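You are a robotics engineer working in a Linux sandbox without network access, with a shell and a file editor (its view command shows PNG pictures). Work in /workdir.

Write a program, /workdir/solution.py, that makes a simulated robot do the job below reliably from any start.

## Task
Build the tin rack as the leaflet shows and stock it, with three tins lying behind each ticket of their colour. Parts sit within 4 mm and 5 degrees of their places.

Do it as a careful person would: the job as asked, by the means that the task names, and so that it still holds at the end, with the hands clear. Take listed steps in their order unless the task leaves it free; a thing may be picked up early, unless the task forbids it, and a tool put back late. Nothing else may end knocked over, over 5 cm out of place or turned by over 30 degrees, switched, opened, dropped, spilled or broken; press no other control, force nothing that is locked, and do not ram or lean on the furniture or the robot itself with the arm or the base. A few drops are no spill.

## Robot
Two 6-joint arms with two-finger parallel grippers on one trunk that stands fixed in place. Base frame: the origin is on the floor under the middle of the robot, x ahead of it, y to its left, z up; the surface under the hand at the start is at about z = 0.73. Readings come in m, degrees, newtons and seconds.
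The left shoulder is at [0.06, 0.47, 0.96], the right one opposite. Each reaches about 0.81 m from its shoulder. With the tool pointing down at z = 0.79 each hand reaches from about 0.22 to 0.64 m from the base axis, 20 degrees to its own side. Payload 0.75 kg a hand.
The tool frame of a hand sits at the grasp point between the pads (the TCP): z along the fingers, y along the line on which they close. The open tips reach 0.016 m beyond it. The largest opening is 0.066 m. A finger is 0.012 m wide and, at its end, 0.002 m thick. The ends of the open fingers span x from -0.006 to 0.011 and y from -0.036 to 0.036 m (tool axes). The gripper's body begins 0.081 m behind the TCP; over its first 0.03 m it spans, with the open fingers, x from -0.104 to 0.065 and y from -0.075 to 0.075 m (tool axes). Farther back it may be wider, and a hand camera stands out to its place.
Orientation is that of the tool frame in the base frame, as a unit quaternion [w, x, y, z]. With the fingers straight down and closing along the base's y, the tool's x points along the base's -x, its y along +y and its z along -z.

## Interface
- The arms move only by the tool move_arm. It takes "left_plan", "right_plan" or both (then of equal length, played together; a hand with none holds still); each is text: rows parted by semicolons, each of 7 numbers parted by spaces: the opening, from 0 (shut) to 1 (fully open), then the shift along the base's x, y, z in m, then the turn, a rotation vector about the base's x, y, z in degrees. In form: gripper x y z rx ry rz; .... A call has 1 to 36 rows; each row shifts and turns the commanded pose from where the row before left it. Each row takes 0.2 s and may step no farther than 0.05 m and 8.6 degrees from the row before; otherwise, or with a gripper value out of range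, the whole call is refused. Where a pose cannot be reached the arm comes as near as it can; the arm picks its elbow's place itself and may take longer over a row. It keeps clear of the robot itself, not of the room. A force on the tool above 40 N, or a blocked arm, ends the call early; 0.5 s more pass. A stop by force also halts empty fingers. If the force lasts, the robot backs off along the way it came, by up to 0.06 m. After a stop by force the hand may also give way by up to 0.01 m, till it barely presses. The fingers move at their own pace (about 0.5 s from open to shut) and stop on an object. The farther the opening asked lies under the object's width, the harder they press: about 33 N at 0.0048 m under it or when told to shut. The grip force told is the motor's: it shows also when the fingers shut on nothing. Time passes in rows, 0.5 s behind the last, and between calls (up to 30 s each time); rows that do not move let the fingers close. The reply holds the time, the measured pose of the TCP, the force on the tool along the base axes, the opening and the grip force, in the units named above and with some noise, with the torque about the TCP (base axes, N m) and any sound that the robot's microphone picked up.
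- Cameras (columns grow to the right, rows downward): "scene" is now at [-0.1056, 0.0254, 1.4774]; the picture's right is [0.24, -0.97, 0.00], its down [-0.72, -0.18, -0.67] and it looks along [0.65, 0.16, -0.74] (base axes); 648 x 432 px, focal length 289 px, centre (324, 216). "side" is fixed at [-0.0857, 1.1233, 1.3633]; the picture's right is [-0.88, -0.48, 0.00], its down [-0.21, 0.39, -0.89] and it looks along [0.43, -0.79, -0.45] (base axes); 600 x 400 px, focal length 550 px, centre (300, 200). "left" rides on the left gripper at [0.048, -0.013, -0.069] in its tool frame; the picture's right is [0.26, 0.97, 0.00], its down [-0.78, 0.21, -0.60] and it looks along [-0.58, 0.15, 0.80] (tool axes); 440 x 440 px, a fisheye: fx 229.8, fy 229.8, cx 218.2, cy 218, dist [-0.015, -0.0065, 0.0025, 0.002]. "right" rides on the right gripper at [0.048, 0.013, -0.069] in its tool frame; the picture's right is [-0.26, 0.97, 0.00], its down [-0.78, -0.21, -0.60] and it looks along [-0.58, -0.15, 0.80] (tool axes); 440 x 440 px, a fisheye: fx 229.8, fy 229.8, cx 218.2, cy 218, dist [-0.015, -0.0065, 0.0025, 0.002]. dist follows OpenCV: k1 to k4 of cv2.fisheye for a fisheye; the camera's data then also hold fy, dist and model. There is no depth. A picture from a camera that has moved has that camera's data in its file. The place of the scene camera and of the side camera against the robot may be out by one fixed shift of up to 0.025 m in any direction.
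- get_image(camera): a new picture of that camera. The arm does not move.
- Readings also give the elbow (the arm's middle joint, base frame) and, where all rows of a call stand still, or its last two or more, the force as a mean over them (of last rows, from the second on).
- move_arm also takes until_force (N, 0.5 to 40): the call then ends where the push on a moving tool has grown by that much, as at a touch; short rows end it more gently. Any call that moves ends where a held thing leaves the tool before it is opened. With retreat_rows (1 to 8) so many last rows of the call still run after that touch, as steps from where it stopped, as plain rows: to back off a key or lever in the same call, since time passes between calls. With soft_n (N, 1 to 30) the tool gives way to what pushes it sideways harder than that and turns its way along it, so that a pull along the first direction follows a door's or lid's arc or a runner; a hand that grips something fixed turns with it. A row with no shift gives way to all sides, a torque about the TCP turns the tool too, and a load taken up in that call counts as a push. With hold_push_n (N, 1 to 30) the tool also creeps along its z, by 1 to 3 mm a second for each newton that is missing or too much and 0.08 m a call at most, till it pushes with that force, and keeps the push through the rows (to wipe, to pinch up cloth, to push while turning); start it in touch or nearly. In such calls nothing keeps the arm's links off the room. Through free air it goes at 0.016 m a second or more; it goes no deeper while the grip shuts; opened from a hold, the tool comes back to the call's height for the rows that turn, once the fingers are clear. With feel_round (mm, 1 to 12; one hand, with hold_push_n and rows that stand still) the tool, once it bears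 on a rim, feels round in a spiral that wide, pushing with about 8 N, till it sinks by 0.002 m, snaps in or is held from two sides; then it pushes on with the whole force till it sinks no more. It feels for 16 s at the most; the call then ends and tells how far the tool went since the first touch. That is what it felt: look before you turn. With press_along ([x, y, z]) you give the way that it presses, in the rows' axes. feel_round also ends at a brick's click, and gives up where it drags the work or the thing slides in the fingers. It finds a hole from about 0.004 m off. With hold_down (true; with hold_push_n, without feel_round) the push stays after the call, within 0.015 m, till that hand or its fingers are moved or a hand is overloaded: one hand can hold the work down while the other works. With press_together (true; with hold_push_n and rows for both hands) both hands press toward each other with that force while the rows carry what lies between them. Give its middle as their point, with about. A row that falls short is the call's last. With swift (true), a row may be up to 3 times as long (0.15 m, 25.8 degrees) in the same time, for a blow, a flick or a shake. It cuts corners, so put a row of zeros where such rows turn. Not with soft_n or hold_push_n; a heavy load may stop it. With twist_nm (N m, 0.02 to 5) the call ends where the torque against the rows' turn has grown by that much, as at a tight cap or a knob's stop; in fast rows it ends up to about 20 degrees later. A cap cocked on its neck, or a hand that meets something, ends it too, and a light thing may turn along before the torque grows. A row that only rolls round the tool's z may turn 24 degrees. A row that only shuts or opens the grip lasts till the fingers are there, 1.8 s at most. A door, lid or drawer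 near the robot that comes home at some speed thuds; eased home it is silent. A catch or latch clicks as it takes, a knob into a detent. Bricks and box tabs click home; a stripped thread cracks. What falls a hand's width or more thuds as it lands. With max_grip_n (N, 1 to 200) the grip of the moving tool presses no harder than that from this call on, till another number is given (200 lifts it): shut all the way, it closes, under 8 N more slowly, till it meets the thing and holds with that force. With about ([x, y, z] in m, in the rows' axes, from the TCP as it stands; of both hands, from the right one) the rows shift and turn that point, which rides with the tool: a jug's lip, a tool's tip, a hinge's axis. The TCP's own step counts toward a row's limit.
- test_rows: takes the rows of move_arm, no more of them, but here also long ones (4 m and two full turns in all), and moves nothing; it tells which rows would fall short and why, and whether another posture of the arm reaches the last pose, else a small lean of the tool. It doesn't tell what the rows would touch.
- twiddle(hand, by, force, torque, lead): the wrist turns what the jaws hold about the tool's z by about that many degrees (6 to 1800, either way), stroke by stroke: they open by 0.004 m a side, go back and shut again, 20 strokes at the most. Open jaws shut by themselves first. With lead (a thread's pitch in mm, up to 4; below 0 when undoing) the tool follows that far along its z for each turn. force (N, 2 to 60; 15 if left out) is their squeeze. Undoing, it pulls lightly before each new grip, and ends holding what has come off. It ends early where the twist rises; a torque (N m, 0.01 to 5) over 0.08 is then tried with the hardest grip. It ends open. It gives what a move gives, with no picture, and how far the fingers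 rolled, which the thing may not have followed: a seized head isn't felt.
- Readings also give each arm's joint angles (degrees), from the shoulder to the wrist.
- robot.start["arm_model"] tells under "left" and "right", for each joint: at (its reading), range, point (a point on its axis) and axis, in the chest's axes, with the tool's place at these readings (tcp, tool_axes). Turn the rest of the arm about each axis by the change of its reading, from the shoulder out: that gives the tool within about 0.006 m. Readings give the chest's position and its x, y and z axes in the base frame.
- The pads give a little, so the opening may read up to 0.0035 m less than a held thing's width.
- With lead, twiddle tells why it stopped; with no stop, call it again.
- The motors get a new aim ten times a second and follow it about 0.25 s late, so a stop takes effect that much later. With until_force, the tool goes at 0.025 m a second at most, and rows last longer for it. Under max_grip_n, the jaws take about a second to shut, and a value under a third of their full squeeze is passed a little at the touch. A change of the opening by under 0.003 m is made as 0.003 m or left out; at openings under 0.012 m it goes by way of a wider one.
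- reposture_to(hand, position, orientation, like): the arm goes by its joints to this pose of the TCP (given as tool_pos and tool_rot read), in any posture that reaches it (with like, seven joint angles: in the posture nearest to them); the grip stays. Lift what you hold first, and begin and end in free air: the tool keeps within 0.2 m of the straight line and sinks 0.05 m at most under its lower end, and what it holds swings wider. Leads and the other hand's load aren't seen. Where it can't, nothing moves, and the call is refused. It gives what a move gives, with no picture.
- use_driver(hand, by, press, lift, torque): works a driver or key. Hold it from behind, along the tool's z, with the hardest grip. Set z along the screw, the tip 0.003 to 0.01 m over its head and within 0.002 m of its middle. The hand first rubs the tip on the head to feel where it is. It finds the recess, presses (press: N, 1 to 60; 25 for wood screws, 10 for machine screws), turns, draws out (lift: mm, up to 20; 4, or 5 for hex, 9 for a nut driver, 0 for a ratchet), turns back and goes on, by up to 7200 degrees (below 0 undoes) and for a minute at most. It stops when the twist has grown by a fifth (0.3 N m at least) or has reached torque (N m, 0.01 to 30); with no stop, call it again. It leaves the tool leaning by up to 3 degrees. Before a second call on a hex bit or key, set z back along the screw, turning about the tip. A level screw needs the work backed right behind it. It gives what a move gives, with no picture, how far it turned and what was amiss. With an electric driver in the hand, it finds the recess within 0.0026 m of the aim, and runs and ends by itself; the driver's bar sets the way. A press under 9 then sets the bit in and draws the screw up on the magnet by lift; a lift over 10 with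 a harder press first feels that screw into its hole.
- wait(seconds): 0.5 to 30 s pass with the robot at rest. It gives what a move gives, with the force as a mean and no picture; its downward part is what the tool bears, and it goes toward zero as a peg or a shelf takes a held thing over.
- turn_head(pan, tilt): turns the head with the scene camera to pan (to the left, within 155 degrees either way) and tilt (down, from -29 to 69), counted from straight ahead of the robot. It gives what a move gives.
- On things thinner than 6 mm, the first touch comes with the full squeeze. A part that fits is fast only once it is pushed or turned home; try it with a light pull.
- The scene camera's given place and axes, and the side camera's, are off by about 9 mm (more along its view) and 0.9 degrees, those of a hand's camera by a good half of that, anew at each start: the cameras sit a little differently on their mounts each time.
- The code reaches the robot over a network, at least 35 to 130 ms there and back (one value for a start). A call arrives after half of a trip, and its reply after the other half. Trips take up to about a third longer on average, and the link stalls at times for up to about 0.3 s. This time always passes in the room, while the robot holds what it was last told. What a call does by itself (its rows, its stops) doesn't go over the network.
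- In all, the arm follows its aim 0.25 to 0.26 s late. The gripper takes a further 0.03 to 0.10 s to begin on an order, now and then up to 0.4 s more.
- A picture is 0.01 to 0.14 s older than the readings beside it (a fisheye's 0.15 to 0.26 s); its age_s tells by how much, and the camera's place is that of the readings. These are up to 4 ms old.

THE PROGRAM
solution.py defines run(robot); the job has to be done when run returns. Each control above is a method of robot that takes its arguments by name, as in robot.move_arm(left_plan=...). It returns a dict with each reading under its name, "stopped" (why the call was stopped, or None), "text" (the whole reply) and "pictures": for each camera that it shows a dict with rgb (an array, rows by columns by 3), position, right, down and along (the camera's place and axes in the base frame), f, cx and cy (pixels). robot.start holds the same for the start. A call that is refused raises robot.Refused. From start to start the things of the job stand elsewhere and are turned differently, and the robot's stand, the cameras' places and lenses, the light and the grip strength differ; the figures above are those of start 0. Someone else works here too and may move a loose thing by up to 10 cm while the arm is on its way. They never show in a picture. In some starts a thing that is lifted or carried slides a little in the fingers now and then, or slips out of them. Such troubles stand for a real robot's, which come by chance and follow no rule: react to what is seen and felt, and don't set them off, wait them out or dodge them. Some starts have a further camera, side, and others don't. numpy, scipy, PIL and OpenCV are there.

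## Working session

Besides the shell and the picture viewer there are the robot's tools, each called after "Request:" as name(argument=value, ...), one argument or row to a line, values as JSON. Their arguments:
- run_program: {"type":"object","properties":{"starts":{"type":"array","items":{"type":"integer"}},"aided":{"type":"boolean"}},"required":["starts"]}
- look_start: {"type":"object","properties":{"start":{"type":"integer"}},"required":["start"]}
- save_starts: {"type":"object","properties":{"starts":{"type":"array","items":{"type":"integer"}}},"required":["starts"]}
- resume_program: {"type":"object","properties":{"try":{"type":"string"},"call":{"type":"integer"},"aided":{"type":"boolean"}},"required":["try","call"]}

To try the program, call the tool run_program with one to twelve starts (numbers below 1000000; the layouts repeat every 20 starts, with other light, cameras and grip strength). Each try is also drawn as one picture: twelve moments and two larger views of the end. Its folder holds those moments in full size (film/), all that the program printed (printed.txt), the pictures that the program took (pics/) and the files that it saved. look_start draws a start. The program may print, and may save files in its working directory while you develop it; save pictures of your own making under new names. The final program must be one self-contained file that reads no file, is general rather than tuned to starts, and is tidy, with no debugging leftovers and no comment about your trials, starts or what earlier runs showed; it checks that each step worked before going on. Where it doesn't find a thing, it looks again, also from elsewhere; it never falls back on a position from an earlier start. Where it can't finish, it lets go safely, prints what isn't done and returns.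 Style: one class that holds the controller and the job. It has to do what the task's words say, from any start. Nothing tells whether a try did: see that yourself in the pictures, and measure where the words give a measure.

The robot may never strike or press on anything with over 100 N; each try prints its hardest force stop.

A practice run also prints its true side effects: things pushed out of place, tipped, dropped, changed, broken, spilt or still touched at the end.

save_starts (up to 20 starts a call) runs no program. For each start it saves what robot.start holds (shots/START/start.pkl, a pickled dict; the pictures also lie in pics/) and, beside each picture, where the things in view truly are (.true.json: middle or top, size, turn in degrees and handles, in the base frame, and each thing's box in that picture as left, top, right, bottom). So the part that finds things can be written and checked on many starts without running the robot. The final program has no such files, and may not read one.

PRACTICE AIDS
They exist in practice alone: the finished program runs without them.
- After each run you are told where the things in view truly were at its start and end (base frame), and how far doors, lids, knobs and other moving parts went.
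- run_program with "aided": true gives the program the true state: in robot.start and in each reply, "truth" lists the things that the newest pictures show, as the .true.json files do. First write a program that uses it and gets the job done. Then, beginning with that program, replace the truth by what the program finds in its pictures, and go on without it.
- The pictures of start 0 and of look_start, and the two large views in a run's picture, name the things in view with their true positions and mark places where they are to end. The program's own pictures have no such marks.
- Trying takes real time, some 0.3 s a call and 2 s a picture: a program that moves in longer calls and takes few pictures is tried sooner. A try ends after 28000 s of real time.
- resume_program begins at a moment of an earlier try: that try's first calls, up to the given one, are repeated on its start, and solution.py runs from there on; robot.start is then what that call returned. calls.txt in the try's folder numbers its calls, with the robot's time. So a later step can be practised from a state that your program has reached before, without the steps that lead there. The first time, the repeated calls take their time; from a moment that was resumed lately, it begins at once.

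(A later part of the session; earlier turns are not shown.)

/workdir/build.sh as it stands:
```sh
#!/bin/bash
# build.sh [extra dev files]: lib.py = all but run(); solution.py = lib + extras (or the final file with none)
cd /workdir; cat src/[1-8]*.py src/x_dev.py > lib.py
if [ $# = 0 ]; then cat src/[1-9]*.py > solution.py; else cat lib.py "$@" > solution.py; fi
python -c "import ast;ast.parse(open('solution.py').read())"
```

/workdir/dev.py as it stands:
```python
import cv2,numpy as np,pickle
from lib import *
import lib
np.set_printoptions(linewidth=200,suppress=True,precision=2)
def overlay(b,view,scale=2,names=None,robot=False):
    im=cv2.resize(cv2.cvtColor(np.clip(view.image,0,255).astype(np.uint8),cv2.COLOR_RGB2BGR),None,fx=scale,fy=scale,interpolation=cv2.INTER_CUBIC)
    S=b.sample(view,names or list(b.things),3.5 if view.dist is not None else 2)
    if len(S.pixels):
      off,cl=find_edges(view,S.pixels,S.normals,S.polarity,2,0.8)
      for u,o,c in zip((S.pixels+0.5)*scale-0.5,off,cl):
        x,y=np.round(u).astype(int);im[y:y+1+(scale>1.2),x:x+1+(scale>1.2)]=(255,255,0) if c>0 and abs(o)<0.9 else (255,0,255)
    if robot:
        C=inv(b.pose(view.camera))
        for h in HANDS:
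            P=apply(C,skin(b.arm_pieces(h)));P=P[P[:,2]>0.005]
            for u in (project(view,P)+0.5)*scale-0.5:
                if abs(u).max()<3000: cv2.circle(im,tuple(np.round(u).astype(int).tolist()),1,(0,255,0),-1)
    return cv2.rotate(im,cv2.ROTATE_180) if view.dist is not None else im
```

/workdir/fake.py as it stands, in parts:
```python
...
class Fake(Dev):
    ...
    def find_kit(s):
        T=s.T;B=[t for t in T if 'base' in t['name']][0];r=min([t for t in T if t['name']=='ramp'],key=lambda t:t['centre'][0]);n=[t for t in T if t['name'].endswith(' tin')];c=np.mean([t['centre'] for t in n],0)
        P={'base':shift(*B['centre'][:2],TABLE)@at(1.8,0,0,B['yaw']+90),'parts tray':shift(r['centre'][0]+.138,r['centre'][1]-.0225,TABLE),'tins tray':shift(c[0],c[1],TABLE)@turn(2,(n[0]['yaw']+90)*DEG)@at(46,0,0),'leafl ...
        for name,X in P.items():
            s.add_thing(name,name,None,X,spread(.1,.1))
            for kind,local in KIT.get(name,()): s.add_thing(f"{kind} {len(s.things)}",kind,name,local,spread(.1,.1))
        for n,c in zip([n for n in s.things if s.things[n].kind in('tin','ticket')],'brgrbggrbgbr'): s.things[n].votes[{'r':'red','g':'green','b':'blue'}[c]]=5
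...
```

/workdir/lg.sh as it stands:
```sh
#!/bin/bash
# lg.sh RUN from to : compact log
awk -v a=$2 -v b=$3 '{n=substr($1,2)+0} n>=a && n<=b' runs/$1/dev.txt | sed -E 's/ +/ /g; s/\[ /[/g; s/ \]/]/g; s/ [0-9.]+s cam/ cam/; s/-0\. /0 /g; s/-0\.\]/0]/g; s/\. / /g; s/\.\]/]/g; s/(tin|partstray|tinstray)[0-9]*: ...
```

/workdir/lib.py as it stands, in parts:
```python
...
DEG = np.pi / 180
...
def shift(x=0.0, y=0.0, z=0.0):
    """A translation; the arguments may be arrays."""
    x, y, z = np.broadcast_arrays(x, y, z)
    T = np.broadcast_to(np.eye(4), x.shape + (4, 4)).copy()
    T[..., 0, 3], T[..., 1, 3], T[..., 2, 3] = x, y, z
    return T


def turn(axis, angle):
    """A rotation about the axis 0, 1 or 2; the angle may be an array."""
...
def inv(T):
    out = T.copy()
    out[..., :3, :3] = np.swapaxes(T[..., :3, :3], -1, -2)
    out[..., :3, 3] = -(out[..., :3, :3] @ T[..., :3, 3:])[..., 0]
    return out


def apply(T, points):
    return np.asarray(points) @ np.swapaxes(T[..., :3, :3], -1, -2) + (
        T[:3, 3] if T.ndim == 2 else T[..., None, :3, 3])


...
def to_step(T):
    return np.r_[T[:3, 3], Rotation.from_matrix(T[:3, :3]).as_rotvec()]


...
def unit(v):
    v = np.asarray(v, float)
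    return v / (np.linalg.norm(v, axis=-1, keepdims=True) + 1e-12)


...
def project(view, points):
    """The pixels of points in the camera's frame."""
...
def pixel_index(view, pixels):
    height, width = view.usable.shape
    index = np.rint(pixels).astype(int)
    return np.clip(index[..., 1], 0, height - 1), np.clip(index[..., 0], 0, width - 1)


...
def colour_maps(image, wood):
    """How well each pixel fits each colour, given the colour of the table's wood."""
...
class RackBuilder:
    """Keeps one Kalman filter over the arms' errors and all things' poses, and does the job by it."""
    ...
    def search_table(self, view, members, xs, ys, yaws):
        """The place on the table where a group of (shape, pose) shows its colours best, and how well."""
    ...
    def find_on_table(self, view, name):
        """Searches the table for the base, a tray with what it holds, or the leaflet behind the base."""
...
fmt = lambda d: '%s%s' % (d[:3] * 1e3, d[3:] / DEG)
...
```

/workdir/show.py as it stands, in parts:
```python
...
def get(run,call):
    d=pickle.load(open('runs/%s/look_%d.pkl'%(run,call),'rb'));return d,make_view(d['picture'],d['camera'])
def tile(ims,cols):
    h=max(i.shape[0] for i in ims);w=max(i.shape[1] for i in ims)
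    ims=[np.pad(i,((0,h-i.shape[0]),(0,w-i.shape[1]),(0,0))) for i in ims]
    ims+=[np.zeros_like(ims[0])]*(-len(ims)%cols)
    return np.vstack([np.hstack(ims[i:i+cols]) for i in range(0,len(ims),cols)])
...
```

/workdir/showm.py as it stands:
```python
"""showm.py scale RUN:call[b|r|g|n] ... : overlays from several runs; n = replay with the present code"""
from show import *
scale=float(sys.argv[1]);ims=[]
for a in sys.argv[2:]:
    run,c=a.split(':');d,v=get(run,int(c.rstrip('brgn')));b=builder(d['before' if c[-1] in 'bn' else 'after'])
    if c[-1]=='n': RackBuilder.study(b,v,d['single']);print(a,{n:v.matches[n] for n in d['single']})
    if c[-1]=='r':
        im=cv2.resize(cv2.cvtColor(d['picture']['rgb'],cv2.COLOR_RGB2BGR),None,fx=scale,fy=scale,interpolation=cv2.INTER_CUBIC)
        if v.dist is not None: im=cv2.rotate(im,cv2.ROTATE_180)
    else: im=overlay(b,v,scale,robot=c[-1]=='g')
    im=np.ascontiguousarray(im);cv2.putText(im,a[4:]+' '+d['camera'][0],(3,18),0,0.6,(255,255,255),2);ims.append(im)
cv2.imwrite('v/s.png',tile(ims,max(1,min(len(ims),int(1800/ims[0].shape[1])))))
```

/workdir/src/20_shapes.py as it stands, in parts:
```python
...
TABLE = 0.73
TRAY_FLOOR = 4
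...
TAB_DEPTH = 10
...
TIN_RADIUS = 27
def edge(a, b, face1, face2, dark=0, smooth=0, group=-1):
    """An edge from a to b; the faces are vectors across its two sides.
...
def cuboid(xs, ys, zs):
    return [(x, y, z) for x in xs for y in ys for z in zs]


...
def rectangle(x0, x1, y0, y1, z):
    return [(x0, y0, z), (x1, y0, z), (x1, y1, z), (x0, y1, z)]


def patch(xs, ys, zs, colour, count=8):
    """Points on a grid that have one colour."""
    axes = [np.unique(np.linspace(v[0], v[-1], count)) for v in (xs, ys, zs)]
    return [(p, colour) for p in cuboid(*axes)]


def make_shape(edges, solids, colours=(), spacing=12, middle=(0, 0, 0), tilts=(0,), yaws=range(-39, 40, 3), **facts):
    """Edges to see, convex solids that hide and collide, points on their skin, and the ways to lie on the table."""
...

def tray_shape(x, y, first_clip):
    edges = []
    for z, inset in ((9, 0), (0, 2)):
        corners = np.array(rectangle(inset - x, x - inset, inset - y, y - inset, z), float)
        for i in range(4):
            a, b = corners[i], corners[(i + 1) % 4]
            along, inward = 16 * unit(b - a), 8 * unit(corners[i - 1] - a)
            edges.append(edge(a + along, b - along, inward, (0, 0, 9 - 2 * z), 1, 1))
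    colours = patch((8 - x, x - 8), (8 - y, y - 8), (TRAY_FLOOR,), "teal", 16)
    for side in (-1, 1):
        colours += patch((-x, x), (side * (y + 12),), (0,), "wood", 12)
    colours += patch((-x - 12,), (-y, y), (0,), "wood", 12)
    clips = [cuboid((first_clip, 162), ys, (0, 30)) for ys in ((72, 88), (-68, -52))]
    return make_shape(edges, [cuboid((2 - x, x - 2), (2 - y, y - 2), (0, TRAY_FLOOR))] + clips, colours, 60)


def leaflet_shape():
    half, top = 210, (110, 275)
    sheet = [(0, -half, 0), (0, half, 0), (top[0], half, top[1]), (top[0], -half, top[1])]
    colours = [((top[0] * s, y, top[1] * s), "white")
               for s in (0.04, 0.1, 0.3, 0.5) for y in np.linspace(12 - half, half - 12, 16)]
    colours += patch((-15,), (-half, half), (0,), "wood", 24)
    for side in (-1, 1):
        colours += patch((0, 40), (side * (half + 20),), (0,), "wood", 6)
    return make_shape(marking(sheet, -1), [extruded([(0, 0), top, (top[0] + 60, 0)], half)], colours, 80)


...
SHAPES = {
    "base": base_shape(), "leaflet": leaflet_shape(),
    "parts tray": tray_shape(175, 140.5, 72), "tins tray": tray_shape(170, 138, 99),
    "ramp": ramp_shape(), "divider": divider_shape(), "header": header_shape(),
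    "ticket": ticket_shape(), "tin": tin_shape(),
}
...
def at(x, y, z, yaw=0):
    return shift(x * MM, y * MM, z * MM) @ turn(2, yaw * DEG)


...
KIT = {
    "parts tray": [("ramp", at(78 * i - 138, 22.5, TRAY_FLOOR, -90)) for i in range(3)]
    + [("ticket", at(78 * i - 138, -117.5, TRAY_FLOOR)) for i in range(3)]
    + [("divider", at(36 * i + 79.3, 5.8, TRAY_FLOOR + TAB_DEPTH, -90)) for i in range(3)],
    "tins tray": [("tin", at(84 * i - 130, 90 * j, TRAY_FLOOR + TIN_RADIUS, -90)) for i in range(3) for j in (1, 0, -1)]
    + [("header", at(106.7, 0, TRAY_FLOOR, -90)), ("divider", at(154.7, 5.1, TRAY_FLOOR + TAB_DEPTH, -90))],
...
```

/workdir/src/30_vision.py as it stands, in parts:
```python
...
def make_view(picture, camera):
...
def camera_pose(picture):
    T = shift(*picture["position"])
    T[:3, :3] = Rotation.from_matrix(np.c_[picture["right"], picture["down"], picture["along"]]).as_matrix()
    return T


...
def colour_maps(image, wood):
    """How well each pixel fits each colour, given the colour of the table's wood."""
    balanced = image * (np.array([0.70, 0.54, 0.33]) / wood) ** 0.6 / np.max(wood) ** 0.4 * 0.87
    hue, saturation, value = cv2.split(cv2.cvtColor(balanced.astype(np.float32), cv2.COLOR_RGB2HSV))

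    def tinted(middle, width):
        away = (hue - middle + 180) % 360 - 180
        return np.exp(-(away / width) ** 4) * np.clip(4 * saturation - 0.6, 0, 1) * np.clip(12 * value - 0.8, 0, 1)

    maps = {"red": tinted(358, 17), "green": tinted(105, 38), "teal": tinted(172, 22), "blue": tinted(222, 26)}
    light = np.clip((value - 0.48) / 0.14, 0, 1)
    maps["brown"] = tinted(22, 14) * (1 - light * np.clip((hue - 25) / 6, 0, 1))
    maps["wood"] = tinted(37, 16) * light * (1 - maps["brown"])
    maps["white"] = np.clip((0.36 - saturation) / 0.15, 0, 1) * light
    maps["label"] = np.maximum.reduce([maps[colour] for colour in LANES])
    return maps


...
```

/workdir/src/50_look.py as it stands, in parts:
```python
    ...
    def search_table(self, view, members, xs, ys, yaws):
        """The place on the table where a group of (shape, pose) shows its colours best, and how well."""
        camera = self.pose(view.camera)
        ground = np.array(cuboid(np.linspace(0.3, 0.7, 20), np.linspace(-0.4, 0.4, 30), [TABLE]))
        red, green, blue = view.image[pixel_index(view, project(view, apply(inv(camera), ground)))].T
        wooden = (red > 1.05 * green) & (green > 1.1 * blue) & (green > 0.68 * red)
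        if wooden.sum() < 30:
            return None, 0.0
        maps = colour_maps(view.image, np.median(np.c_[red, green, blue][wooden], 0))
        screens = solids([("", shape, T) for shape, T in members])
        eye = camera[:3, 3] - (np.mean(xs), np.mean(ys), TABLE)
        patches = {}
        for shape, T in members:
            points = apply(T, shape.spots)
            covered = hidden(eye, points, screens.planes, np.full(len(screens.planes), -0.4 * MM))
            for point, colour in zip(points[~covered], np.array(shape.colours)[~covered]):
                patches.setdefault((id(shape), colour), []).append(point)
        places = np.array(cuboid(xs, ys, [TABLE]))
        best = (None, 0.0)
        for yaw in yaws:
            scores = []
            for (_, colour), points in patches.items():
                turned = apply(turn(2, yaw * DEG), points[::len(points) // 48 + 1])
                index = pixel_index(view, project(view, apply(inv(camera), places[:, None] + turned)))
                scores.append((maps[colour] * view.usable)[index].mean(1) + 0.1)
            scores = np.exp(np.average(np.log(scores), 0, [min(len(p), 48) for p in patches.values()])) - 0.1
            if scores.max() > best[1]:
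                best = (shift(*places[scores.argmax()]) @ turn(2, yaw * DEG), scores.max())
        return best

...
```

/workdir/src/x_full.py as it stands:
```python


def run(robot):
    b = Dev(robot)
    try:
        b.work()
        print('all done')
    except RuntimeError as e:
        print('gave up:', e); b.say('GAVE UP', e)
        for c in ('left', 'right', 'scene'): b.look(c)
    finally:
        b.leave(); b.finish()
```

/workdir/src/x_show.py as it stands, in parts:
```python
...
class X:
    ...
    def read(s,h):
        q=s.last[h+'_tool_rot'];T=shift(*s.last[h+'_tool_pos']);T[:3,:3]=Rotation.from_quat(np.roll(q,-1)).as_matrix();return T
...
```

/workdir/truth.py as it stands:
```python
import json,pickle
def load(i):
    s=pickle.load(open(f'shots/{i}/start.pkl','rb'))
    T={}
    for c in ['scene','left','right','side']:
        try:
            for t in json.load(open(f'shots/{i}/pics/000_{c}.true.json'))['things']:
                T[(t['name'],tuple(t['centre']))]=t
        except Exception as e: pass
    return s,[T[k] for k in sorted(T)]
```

```bash
cd /workdir && python - <<'EOF'
p='src/20_shapes.py';s=open(p).read()
a=s.index('def tray_shape');b=s.index('def leaflet_shape')
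s=s[:a]+'''def tray_shape(first_clip):
    edges, x, y = [], 174.5, 139.2
    for z, inset in ((9, 0), (0, 1)):
        corners = np.array(rectangle(inset - x, x - inset, inset - y, y - inset, z), float)
        for i in range(4):
            a, b = corners[i], corners[(i + 1) % 4]
            along, inward = 16 * unit(b - a), 8 * unit(corners[i - 1] - a)
            edges.append(edge(a + along, b - along, inward, (0, 0, 9 - 2 * z), 1, 1))
    colours = patch((8 - x, x - 8), (8 - y, y - 8), (TRAY_FLOOR,), "teal", 16)
    for side in (-1, 1):
        colours += patch((-x, x), (side * (y + 12),), (0,), "wood", 12)
    colours += patch((-x - 90, -x - 12), (12 - y, 30 - y), (0,), "not teal", 5)
    colours += patch((-x - 90, -x - 12), (y - 30, y - 12), (0,), "not teal", 5)
    colours += patch((-x - 12,), (-y, y), (0,), "not teal", 12)
    clips = [cuboid((first_clip, 163), ys, (0, 30)) for ys in ((72, 88), (-68, -52))]
    return make_shape(edges, [cuboid((2 - x, x - 2), (2 - y, y - 2), (0, TRAY_FLOOR))] + clips, colours, 60)


'''+s[b:]
s=s.replace('tray_shape(175, 140.5, 72), "tins tray": tray_shape(170, 138, 99)','tray_shape(74), "tins tray": tray_shape(95)')
a=s.index('KIT = {')
s=s[:a]+'''KIT = {
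    "parts tray": [("ramp", at(78 * i - 135.3, 21, TRAY_FLOOR, -90)) for i in range(3)]
    + [("ticket", at(78 * i - 135.3, -119, TRAY_FLOOR)) for i in range(3)]
    + [("divider", at(36 * i + 81.7, 4.4, TRAY_FLOOR + TAB_DEPTH, -90)) for i in range(3)],
    "tins tray": [("tin", at(84 * i - 134.6, 90 * j + 0.6, TRAY_FLOOR + TIN_RADIUS, -90))
                  for i in range(3) for j in (1, 0, -1)]
    + [("header", at(102, 0.6, TRAY_FLOOR + 0.4, -90)), ("divider", at(150.3, 5.4, TRAY_FLOOR + TAB_DEPTH, -90))],
}
'''
open(p,'w').write(s)
p='src/30_vision.py';s=open(p).read()
s=s.replace('''    maps["label"] = np''','''    maps["not teal"] = 1 - maps["teal"]
    maps["label"] = np''')
open(p,'w').write(s)
s=open('fake.py').read()
s=s.replace("+.138,r['centre'][1]-.0225","+.1353,r['centre'][1]-.021").replace("at(46,0,0)","at(50.6,-.6,0)")
open('fake.py','w').write(s)
EOF
./build.sh src/x_full.py; ls runs/011_start35 | head -5; ls runs/011_start35/pics | head -5
cat > t_acq.py <<'EOF'
"""colour score of the trays/base along x about the truth, on all scene pictures"""
from show import *
import re
def cases():
    for i in range(20):
        s,T=load(i);yield 'shot%d'%i,i,s['pictures']['scene']
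    for f in sorted(glob.glob('runs/01*/look_3.pkl')):
        yield f[5:-11],int(re.search(r'start(\d+)',f)[1])%20,pickle.load(open(f,'rb'))['picture']
def true_poses(i):
    s,T=load(i);B=[t for t in T if 'base' in t['name']][0];r=min([t for t in T if t['name']=='ramp'],key=lambda t:t['centre'][0]);n=[t for t in T if t['name'].endswith(' tin')];c=np.mean([t['centre'] for t in n],0)
    return s,{'base':shift(*B['centre'][:2],TABLE)@at(1.8,0,0,B['yaw']+90),'parts tray':shift(r['centre'][0]+.1353,r['centre'][1]-.021,TABLE),'tins tray':shift(c[0],c[1],TABLE)@turn(2,(n[0]['yaw']+90)*DEG)@at(50.6,-.6,0)}
if __name__=='__main__':
  for tag,i,pic in cases():
    s,P=true_poses(i);b=RackBuilder(SimpleNamespace(start=s));b.head=camera_pose(pic);v=make_view(pic,'scene camera');out=[]
    for name,X in P.items():
        members=[(SHAPES[name],np.eye(4))]+[(SHAPES[k],T) for k,T in KIT.get(name,())]
        yaw=to_step(X)[5]/DEG;ys=X[1,3]+np.arange(-.04,.041,.005)
        T,good=b.search_table(v,members,X[0,3]+np.arange(-.04,.041,.004),ys,yaw+np.arange(-4,5,2))
        bad=[b.search_table(v,members,T[0,3]+k*np.arange(.035,.12,.004),ys,yaw+np.arange(-6,7,3))[1] for k in(-1,1)]
        F,sc=b.find_on_table(v,name)
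        out.append('%.2f|%.2f %.2f %s'%(good,*bad,'ok ' if F is not None and np.linalg.norm(F[:2,3]-T[:2,3])<.012 else 'BAD'))
    print('%-12s'%tag,*out,sep='   ',flush=True)
EOF
export OMP_NUM_THREADS=1 OPENBLAS_NUM_THREADS=1; time python t_acq.py
```

```text
calls.txt
dev.txt
film
film.png
look_100.pkl
000_left.json
000_left.png
000_right.json
000_right.png
000_scene.json
shot0          0.85|0.41 0.36 ok    0.85|0.69 0.68 ok    0.69|0.55 0.45 ok 
shot1          0.85|0.47 0.40 ok    0.81|0.63 0.67 ok    0.77|0.57 0.50 ok 
shot2          0.78|0.40 0.32 ok    0.86|0.70 0.63 ok    0.66|0.58 0.50 ok 
shot3          0.83|0.43 0.35 ok    0.85|0.69 0.65 ok    0.82|0.61 0.63 ok 
shot4          0.73|0.37 0.32 ok    0.82|0.71 0.65 ok    0.69|0.57 0.57 ok 
shot5          0.72|0.36 0.30 ok    0.87|0.72 0.71 ok    0.67|0.54 0.59 ok 
shot6          0.70|0.38 0.31 ok    0.70|0.51 0.57 ok    0.72|0.54 0.53 ok 
shot7          0.78|0.41 0.34 ok    0.78|0.66 0.54 ok    0.61|0.53 0.51 ok 
shot8          0.81|0.40 0.34 ok    0.84|0.63 0.63 ok    0.71|0.51 0.52 ok 
shot9          0.90|0.45 0.38 ok    0.79|0.68 0.57 ok    0.72|0.57 0.49 ok 
shot10         0.66|0.34 0.28 ok    0.87|0.71 0.66 ok    0.76|0.55 0.60 ok 
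shot11         0.80|0.43 0.31 ok    0.82|0.65 0.65 ok    0.67|0.58 0.55 ok 
shot12         0.79|0.40 0.33 ok    0.72|0.59 0.63 ok    0.65|0.57 0.44 ok 
shot13         0.78|0.40 0.34 ok    0.76|0.59 0.65 ok    0.75|0.56 0.54 ok 
shot14         0.80|0.41 0.34 ok    0.82|0.64 0.66 ok    0.79|0.57 0.57 ok 
shot15         0.81|0.41 0.33 BAD   0.78|0.64 0.64 ok    0.72|0.53 0.60 ok 
shot16         0.86|0.44 0.36 ok    0.81|0.67 0.65 ok    0.59|0.54 0.47 ok 
shot17         0.83|0.41 0.35 ok    0.83|0.65 0.67 ok    0.72|0.54 0.51 ok 
shot18         0.82|0.44 0.37 ok    0.82|0.64 0.64 ok    0.78|0.56 0.51 ok 
shot19         0.79|0.39 0.34 ok    0.83|0.67 0.67 ok    0.67|0.51 0.57 ok 
010_start0     0.87|0.43 0.36 ok    0.90|0.70 0.74 ok    0.78|0.59 0.56 ok 
010_start1     0.73|0.40 0.38 ok    0.82|0.61 0.69 ok    0.77|0.54 0.58 ok 
010_start10    0.72|0.35 0.28 ok    0.90|0.71 0.70 ok    0.75|0.54 0.65 ok 
010_start3     0.83|0.43 0.34 ok    0.88|0.70 0.69 ok    0.82|0.60 0.65 ok 
010_start4     0.74|0.37 0.31 ok    0.86|0.73 0.71 ok    0.71|0.57 0.66 ok 
010_start6     0.66|0.34 0.32 ok    0.75|0.55 0.63 ok    0.68|0.52 0.55 ok 
010_start8     0.77|0.38 0.33 ok    0.85|0.62 0.69 ok    0.70|0.48 0.57 ok 
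010_start9     0.90|0.46 0.37 ok    0.90|0.72 0.73 ok    0.73|0.57 0.57 ok 
011_start0     0.87|0.44 0.36 ok    0.90|0.70 0.74 ok    0.78|0.58 0.56 ok 
011_start10    0.73|0.36 0.29 ok    0.90|0.71 0.70 ok    0.75|0.54 0.65 ok 
011_start11    0.82|0.42 0.33 ok    0.86|0.65 0.71 ok    0.73|0.58 0.61 ok 
011_start12    0.81|0.41 0.33 ok    0.75|0.61 0.68 ok    0.75|0.57 0.52 ok 
011_start13    0.78|0.40 0.34 ok    0.79|0.62 0.71 ok    0.78|0.57 0.58 ok 
011_start22    0.84|0.44 0.33 ok    0.81|0.64 0.67 ok    0.75|0.58 0.54 ok 
011_start27    0.90|0.44 0.37 ok    0.79|0.62 0.65 ok    0.66|0.49 0.59 ok 
011_start3     0.82|0.42 0.34 ok    0.88|0.70 0.68 ok    0.82|0.60 0.65 ok 
011_start35    0.58|0.36 0.32 ok    0.73|0.70 0.72 ok    0.61|0.53 0.56 ok 
011_start36    0.70|0.37 0.30 ok    0.82|0.65 0.69 ok    0.72|0.55 0.62 ok 
011_start4     0.73|0.37 0.30 ok    0.86|0.73 0.71 ok    0.71|0.57 0.66 ok 
011_start6     0.65|0.34 0.31 ok    0.75|0.55 0.63 ok    0.68|0.52 0.55 ok 
real	3m28.051s
user	3m21.245s
sys	0m8.182s
```

```bash
cd /workdir && cat > t_col.py <<'EOF'
from show import *
ims=[]
for run in sys.argv[1:]:
    d,view=get(run,3);camera=camera_pose(d['picture'])
    ground = np.array(cuboid(np.linspace(0.3, 0.7, 20), np.linspace(-0.4, 0.4, 30), [TABLE]))
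    red, green, blue = view.image[pixel_index(view, project(view, apply(inv(camera), ground)))].T
    wooden = (red > 1.05 * green) & (green > 1.1 * blue) & (green > 0.68 * red)
    w=np.median(np.c_[red, green, blue][wooden], 0);print(run,w,wooden.sum());M=colour_maps(view.image,w)
    C=dict(red=(0,0,255),green=(0,255,0),teal=(200,200,0),blue=(255,0,0),brown=(30,60,120),wood=(80,200,255),white=(255,255,255))
    im=np.clip(sum(M[k][...,None]*np.array(c) for k,c in C.items()),0,255).astype(np.uint8)
    u=project(view,apply(inv(camera),[[.5,.05,.73]]))[0].astype(int);cut=np.s_[u[1]-60:u[1]+70,u[0]-150:u[0]+150]
    ims+=[cv2.resize(x[cut],None,fx=3,fy=3,interpolation=cv2.INTER_NEAREST) for x in (cv2.cvtColor(d['picture']['rgb'],cv2.COLOR_RGB2BGR),im)]
cv2.imwrite('v/s.png',tile(ims,2))
EOF
python t_col.py 011_start35 011_start13 011_start6
```

```text
011_start35 [110.37  86.75  56.07] 393
011_start13 [187.24 141.33  90.32] 393
011_start6 [165.86 125.23  80.41] 389
```

View /workdir/v/s.png

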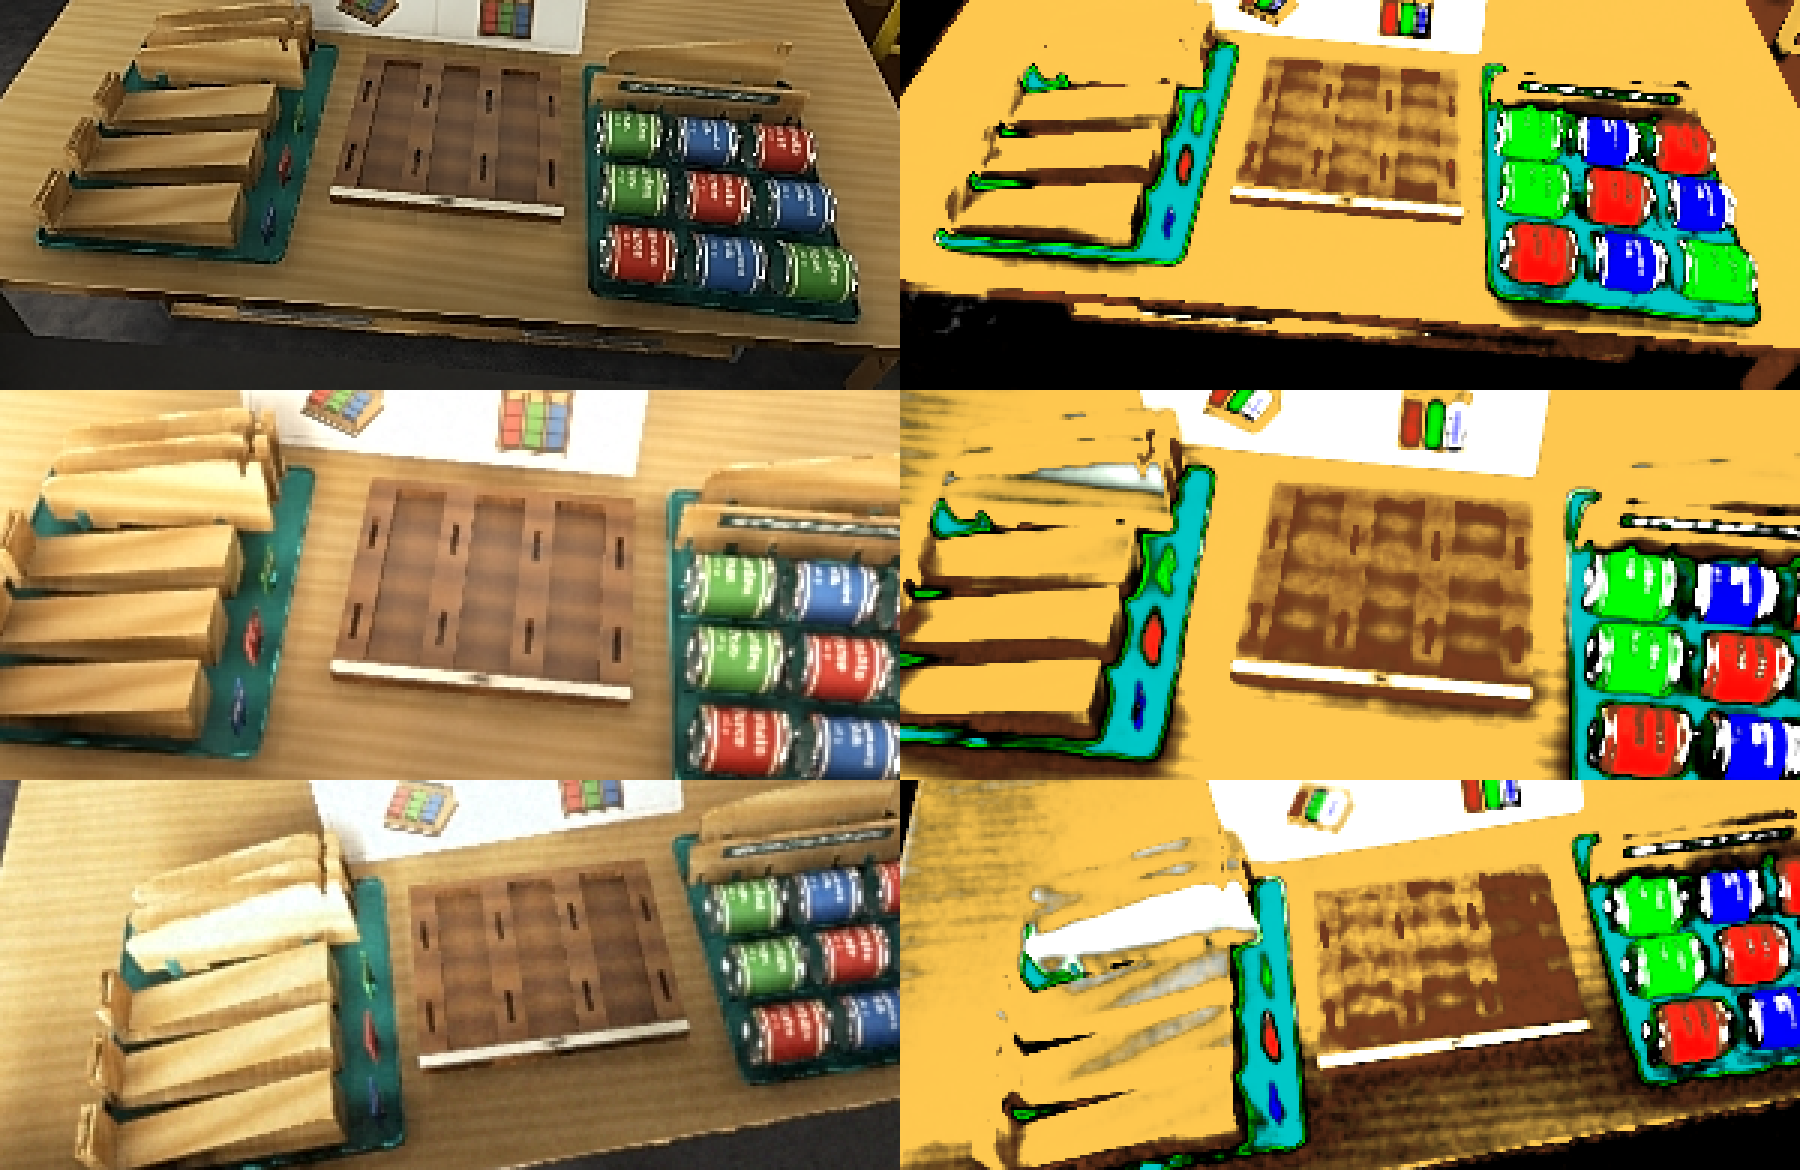

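```bash
cd /workdir && python - <<'EOF'
p='src/20_shapes.py';s=open(p).read()
a=s.index('''    colours += patch((-x - 90, -x - 12), (12 - y''');b=s.index('    clips = [')
s=s[:a]+'''        for end in (-1, 1):
            colours += patch((end * (x + 15), end * (x + 70)), (side * (y - 25), side * (y - 8)), (0,), "not teal", 3)
'''+s[b:]
open(p,'w').write(s)
p='src/50_look.py';s=open(p).read()
old=s[s.index("            scores = []\n"):s.index("            if scores.max() > best[1]:")]
new='''            shares = {}
            for key, points in patches.items():
                turned = apply(turn(2, yaw * DEG), points[::len(points) // 48 + 1])
                index = pixel_index(view, project(view, apply(inv(camera), places[:, None] + turned)))
                shares[key] = (maps[key[1]] * view.usable)[index].mean(1) + 0.1
            bounded = (shares.pop((id(members[0][0]), "not teal"), 1.1) - 0.1) ** 1.5
            weights = [min(len(patches[key]), 48) for key in shares]
            scores = (np.exp(np.average(np.log([*shares.values()]), 0, weights)) - 0.1) * bounded
'''
open(p,'w').write(s.replace(old,new))
s=open('t_acq.py').read()
s=s.replace("  for tag,i,pic in cases():","  for tag,i,pic in list(cases())[int(sys.argv[1])::2]:")
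open('t_acq.py','w').write(s)
EOF
./build.sh src/x_full.py; export OMP_NUM_THREADS=1 OPENBLAS_NUM_THREADS=1; (python t_acq.py 0 > v/a.txt & python t_acq.py 1 > v/b.txt; wait; cat v/a.txt v/b.txt)
```

```text
shot0          0.85|0.41 0.36 ok    0.80|0.53 0.50 ok    0.60|0.44 0.35 ok 
shot2          0.78|0.40 0.32 ok    0.83|0.55 0.50 ok    0.57|0.48 0.35 ok 
shot4          0.73|0.37 0.32 ok    0.77|0.53 0.52 ok    0.58|0.44 0.46 ok 
shot6          0.70|0.38 0.31 ok    0.62|0.39 0.45 ok    0.64|0.39 0.39 ok 
shot8          0.81|0.40 0.34 ok    0.79|0.45 0.53 ok    0.63|0.39 0.36 ok 
shot10         0.66|0.34 0.28 ok    0.83|0.56 0.51 ok    0.69|0.44 0.45 ok 
shot12         0.79|0.40 0.33 ok    0.65|0.47 0.46 ok    0.56|0.47 0.31 ok 
shot14         0.80|0.41 0.34 ok    0.78|0.51 0.53 ok    0.73|0.44 0.46 ok 
shot16         0.86|0.44 0.36 ok    0.76|0.52 0.46 ok    0.49|0.41 0.34 ok 
shot18         0.82|0.44 0.37 ok    0.77|0.51 0.48 ok    0.72|0.43 0.36 ok 
010_start0     0.87|0.43 0.36 ok    0.87|0.56 0.57 ok    0.72|0.48 0.47 ok 
010_start10    0.72|0.35 0.28 ok    0.88|0.53 0.53 ok    0.68|0.41 0.47 ok 
010_start4     0.74|0.37 0.31 ok    0.74|0.54 0.59 BAD   0.60|0.43 0.52 ok 
010_start8     0.77|0.38 0.33 ok    0.82|0.45 0.59 ok    0.61|0.36 0.43 ok 
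011_start0     0.87|0.44 0.36 ok    0.87|0.56 0.57 ok    0.71|0.48 0.47 ok 
011_start11    0.82|0.42 0.33 ok    0.83|0.52 0.56 ok    0.66|0.48 0.49 ok 
011_start13    0.78|0.40 0.34 ok    0.74|0.46 0.56 ok    0.72|0.42 0.44 ok 
011_start27    0.90|0.44 0.37 ok    0.74|0.46 0.51 ok    0.56|0.35 0.46 ok 
011_start35    0.58|0.36 0.32 ok    0.60|0.52 0.57 BAD   0.51|0.39 0.44 ok 
011_start4     0.73|0.37 0.30 ok    0.74|0.54 0.58 BAD   0.59|0.44 0.52 ok 
shot1          0.85|0.47 0.40 ok    0.77|0.51 0.51 ok    0.70|0.46 0.37 ok 
shot3          0.83|0.43 0.35 ok    0.81|0.51 0.48 ok    0.76|0.48 0.47 ok 
shot5          0.72|0.36 0.30 ok    0.84|0.53 0.55 ok    0.58|0.38 0.45 ok 
shot7          0.78|0.41 0.34 ok    0.73|0.58 0.40 ok    0.51|0.40 0.38 ok 
shot9          0.90|0.45 0.38 ok    0.74|0.52 0.43 ok    0.63|0.46 0.34 ok 
shot11         0.80|0.43 0.31 ok    0.78|0.51 0.50 ok    0.58|0.48 0.41 ok 
shot13         0.78|0.40 0.34 ok    0.71|0.46 0.50 ok    0.68|0.41 0.39 ok 
shot15         0.81|0.41 0.33 BAD   0.73|0.48 0.51 ok    0.64|0.42 0.49 ok 
shot17         0.83|0.41 0.35 ok    0.79|0.50 0.52 ok    0.64|0.42 0.38 ok 
shot19         0.79|0.39 0.34 ok    0.79|0.52 0.51 ok    0.58|0.38 0.42 ok 
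010_start1     0.73|0.40 0.38 ok    0.78|0.46 0.53 ok    0.70|0.42 0.45 ok 
010_start3     0.83|0.43 0.34 ok    0.85|0.52 0.52 ok    0.77|0.48 0.50 ok 
010_start6     0.66|0.34 0.32 ok    0.69|0.41 0.52 ok    0.59|0.37 0.41 ok 
010_start9     0.90|0.46 0.37 ok    0.87|0.55 0.57 ok    0.65|0.46 0.42 ok 
011_start10    0.73|0.36 0.29 ok    0.88|0.54 0.54 ok    0.68|0.41 0.47 ok 
011_start12    0.81|0.41 0.33 ok    0.69|0.49 0.50 ok    0.68|0.46 0.42 ok 
011_start22    0.84|0.44 0.33 ok    0.76|0.50 0.49 ok    0.67|0.47 0.39 ok 
011_start3     0.82|0.42 0.34 ok    0.85|0.52 0.52 ok    0.76|0.48 0.50 ok 
011_start36    0.70|0.37 0.30 ok    0.78|0.51 0.55 ok    0.64|0.44 0.48 ok 
011_start6     0.65|0.34 0.31 ok    0.68|0.41 0.51 ok    0.59|0.37 0.40 ok 
```

```bash
cd /workdir && python - <<'EOF'
s=open('t_acq.py').read()
a=s.index("        yaw=to_step");b=s.index("    print('%-12s'")
s=s[:a]+'''        F,good=b.find_on_table(v,name);yaw=to_step(F)[5]/DEG;ys=F[1,3]+np.arange(-.02,.021,.005)
        bad=[b.search_table(v,members,F[0,3]+k*np.arange(.04,.11,.004),ys,yaw+np.arange(-4,5,2))[1] for k in(-1,1)]
        out.append('%.2f|%.2f %.2f %4.0f %4.0f'%(good,*bad,*(F-X)[:2,3]*1e3))
'''+s[b:]
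s=s.replace("list(cases())[int(sys.argv[1])::2]","[c for c in cases() if c[0] in sys.argv]")
open('t_acq.py','w').write(s)
EOF
export OMP_NUM_THREADS=1 OPENBLAS_NUM_THREADS=1; python t_acq.py 011_start35 011_start4 shot15 shot16 shot7 011_start27 shot2
```

```text
shot2          0.78|0.39 0.32   -4   18   0.83|0.49 0.48   -2   21   0.59|0.48 0.35   -4   11
shot7          0.77|0.39 0.32   14   -8   0.71|0.58 0.37   12   -5   0.49|0.40 0.36   17  -11
shot15         0.79|0.40 0.33    6   38   0.73|0.44 0.47    9   27   0.64|0.43 0.43   10   16
shot16         0.86|0.42 0.36    7  -24   0.78|0.53 0.49    5  -12   0.53|0.42 0.33    9  -30
011_start27    0.89|0.44 0.36   -1  -26   0.76|0.48 0.51   -7  -20   0.57|0.37 0.48    2  -30
011_start35    0.71|0.36 0.32   44   34   0.69|0.53 0.54   54   32   0.60|0.40 0.43   51    9
011_start4     0.73|0.35 0.30   39   14   0.78|0.51 0.51   55   20   0.65|0.42 0.53   42    1
```

```bash
cd /workdir && ./lg.sh 011_start36 540 552 200 | grep -v " move " | grep -vE "final (tin|ramp|div)"; cat > a_m.py <<'EOF'
"""a_m.py RUN from to name...: matches"""
from show import *
run=sys.argv[1];names=[n.replace('_',' ') for n in sys.argv[4:]]
for c in range(int(sys.argv[2]),int(sys.argv[3])+1):
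    try: d=pickle.load(open('runs/%s/look_%d.pkl'%(run,c),'rb'))
    except FileNotFoundError: continue
    print(c,d['camera'][0],*['%s %d/%.2f %s'%(n,*d['matches'][n],lib.fmt(to_step(d['after']['frames'][n].local))) for n in names if n in d['matches']])
EOF
python a_m.py 011_start36 540 550 ticket_7 ticket_6| sed -E 's/ +/ /g'; python a_m.py 011_start0 232 246 ticket_7| sed -E 's/ +/ /g';  python showm.py 2 011_start36:543 011_start36:550 011_start0:240b 011_start0:240
```

```text
[540 1151] look left cam [0 -0.1 0.1][0 0 0] base:61/0.82 tin 19[1.2 -1.2 0.2][0 0.7 0.2] base[0 0.2 0][0 0 -0.1] off [-21.2 -1.2 -27.4][0.6 30 0.4]
[541 1151] look right cam [-0.1 -0.1 0][0.1 0 0] tin19:74/0.93 tin 19[1.4 1 -0.7][0 0 -0.3] base[0.1 0 0][0 0 0.1] off [-20.2 -2.6 -28.1][0.6 30 0.1]
[541 1151] DONE tin 19 [-0.2 -2.6 -0.5][0.6 0 -0.1] 143s
[541 1151] MARK check
[543 1155] look left cam [0.3 0.3 0][0 0 0] base:115/0.98 
[545 1159] look left cam [-0.1 0.3 -0.7][0 -0.1 0] base:139/0.71 ramp4:35/0.43 
[548 1168] look right cam [-0.2 0 0.5][-0.1 0.1 -0.1] base:120/0.85 
[550 1170] look right cam [0.2 0.3 0.1][-0.1 0 0] base:128/0.66 
[550 1170] CHECK False ['ticket 7']
[550 1170] final header 21 [-1 -0.3 -1][0.1 0.8 -0.1]
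[550 1170] final ticket 5 [-0.4 0.7 -0.1][-0.1 0.1 -0.8]
[550 1170] final ticket 7 [-0.4 4.4 -0.2][0 0.2 -0.6]
[550 1170] final ticket 6 [-0.8 1.1 0][-0.2 -0.1 -0.3]
[550 1170] MARK search ticket 7
540 l ticket 7 6/1.00 [-101.92 4.05 47.46][ 0.07 0.2 -90.71]
541 r
543 l ticket 7 16/0.88 [-101.96 3.99 47.52][ -0.02 0.27 -90.65] ticket 6 22/0.86 [-102.16 81.76 47.9 ][ -0.04 -0.16 -90.25]
545 l ticket 7 35/0.77 [-101.99 4.55 47.8 ][ -0.1 0.19 -90.58] ticket 6 30/0.67 [-102.32 82.14 48. ][ -0.15 -0.24 -90.25]
548 r ticket 7 30/0.50 [-101.95 4.46 47.78][ -0.09 0.15 -90.58] ticket 6 0/0.00 [-102.35 82.1 48.03][ -0.14 -0.24 -90.24]
550 r ticket 7 31/0.52 [-101.93 4.44 47.81][ -0.1 0.16 -90.59] ticket 6 8/0.62 [-102.31 82.05 48.03][ -0.13 -0.24 -90.28]
232 r ticket 7 21/0.90 [ 2.32 -0.03 40.76][ 0.11 -179.58 -0.06]
233 l ticket 7 24/0.92 [ 2.51 0.03 40.71][ 0.22 -179.61 -0.03]
239 r ticket 7 14/0.93 [-101.65 1.02 48.1 ][ 0.16 0.37 -90.06]
240 l ticket 7 29/0.93 [-109.2 7.12 48.16][ -0.15 0.82 -90.24]
242 l ticket 7 27/0.93 [-109.49 7.48 48.04][ -0.32 0.82 -90.22]
246 l ticket 7 18/0.89 [-2.23 -0.12 37.06][ -0.24 -179.99 0.07]
```

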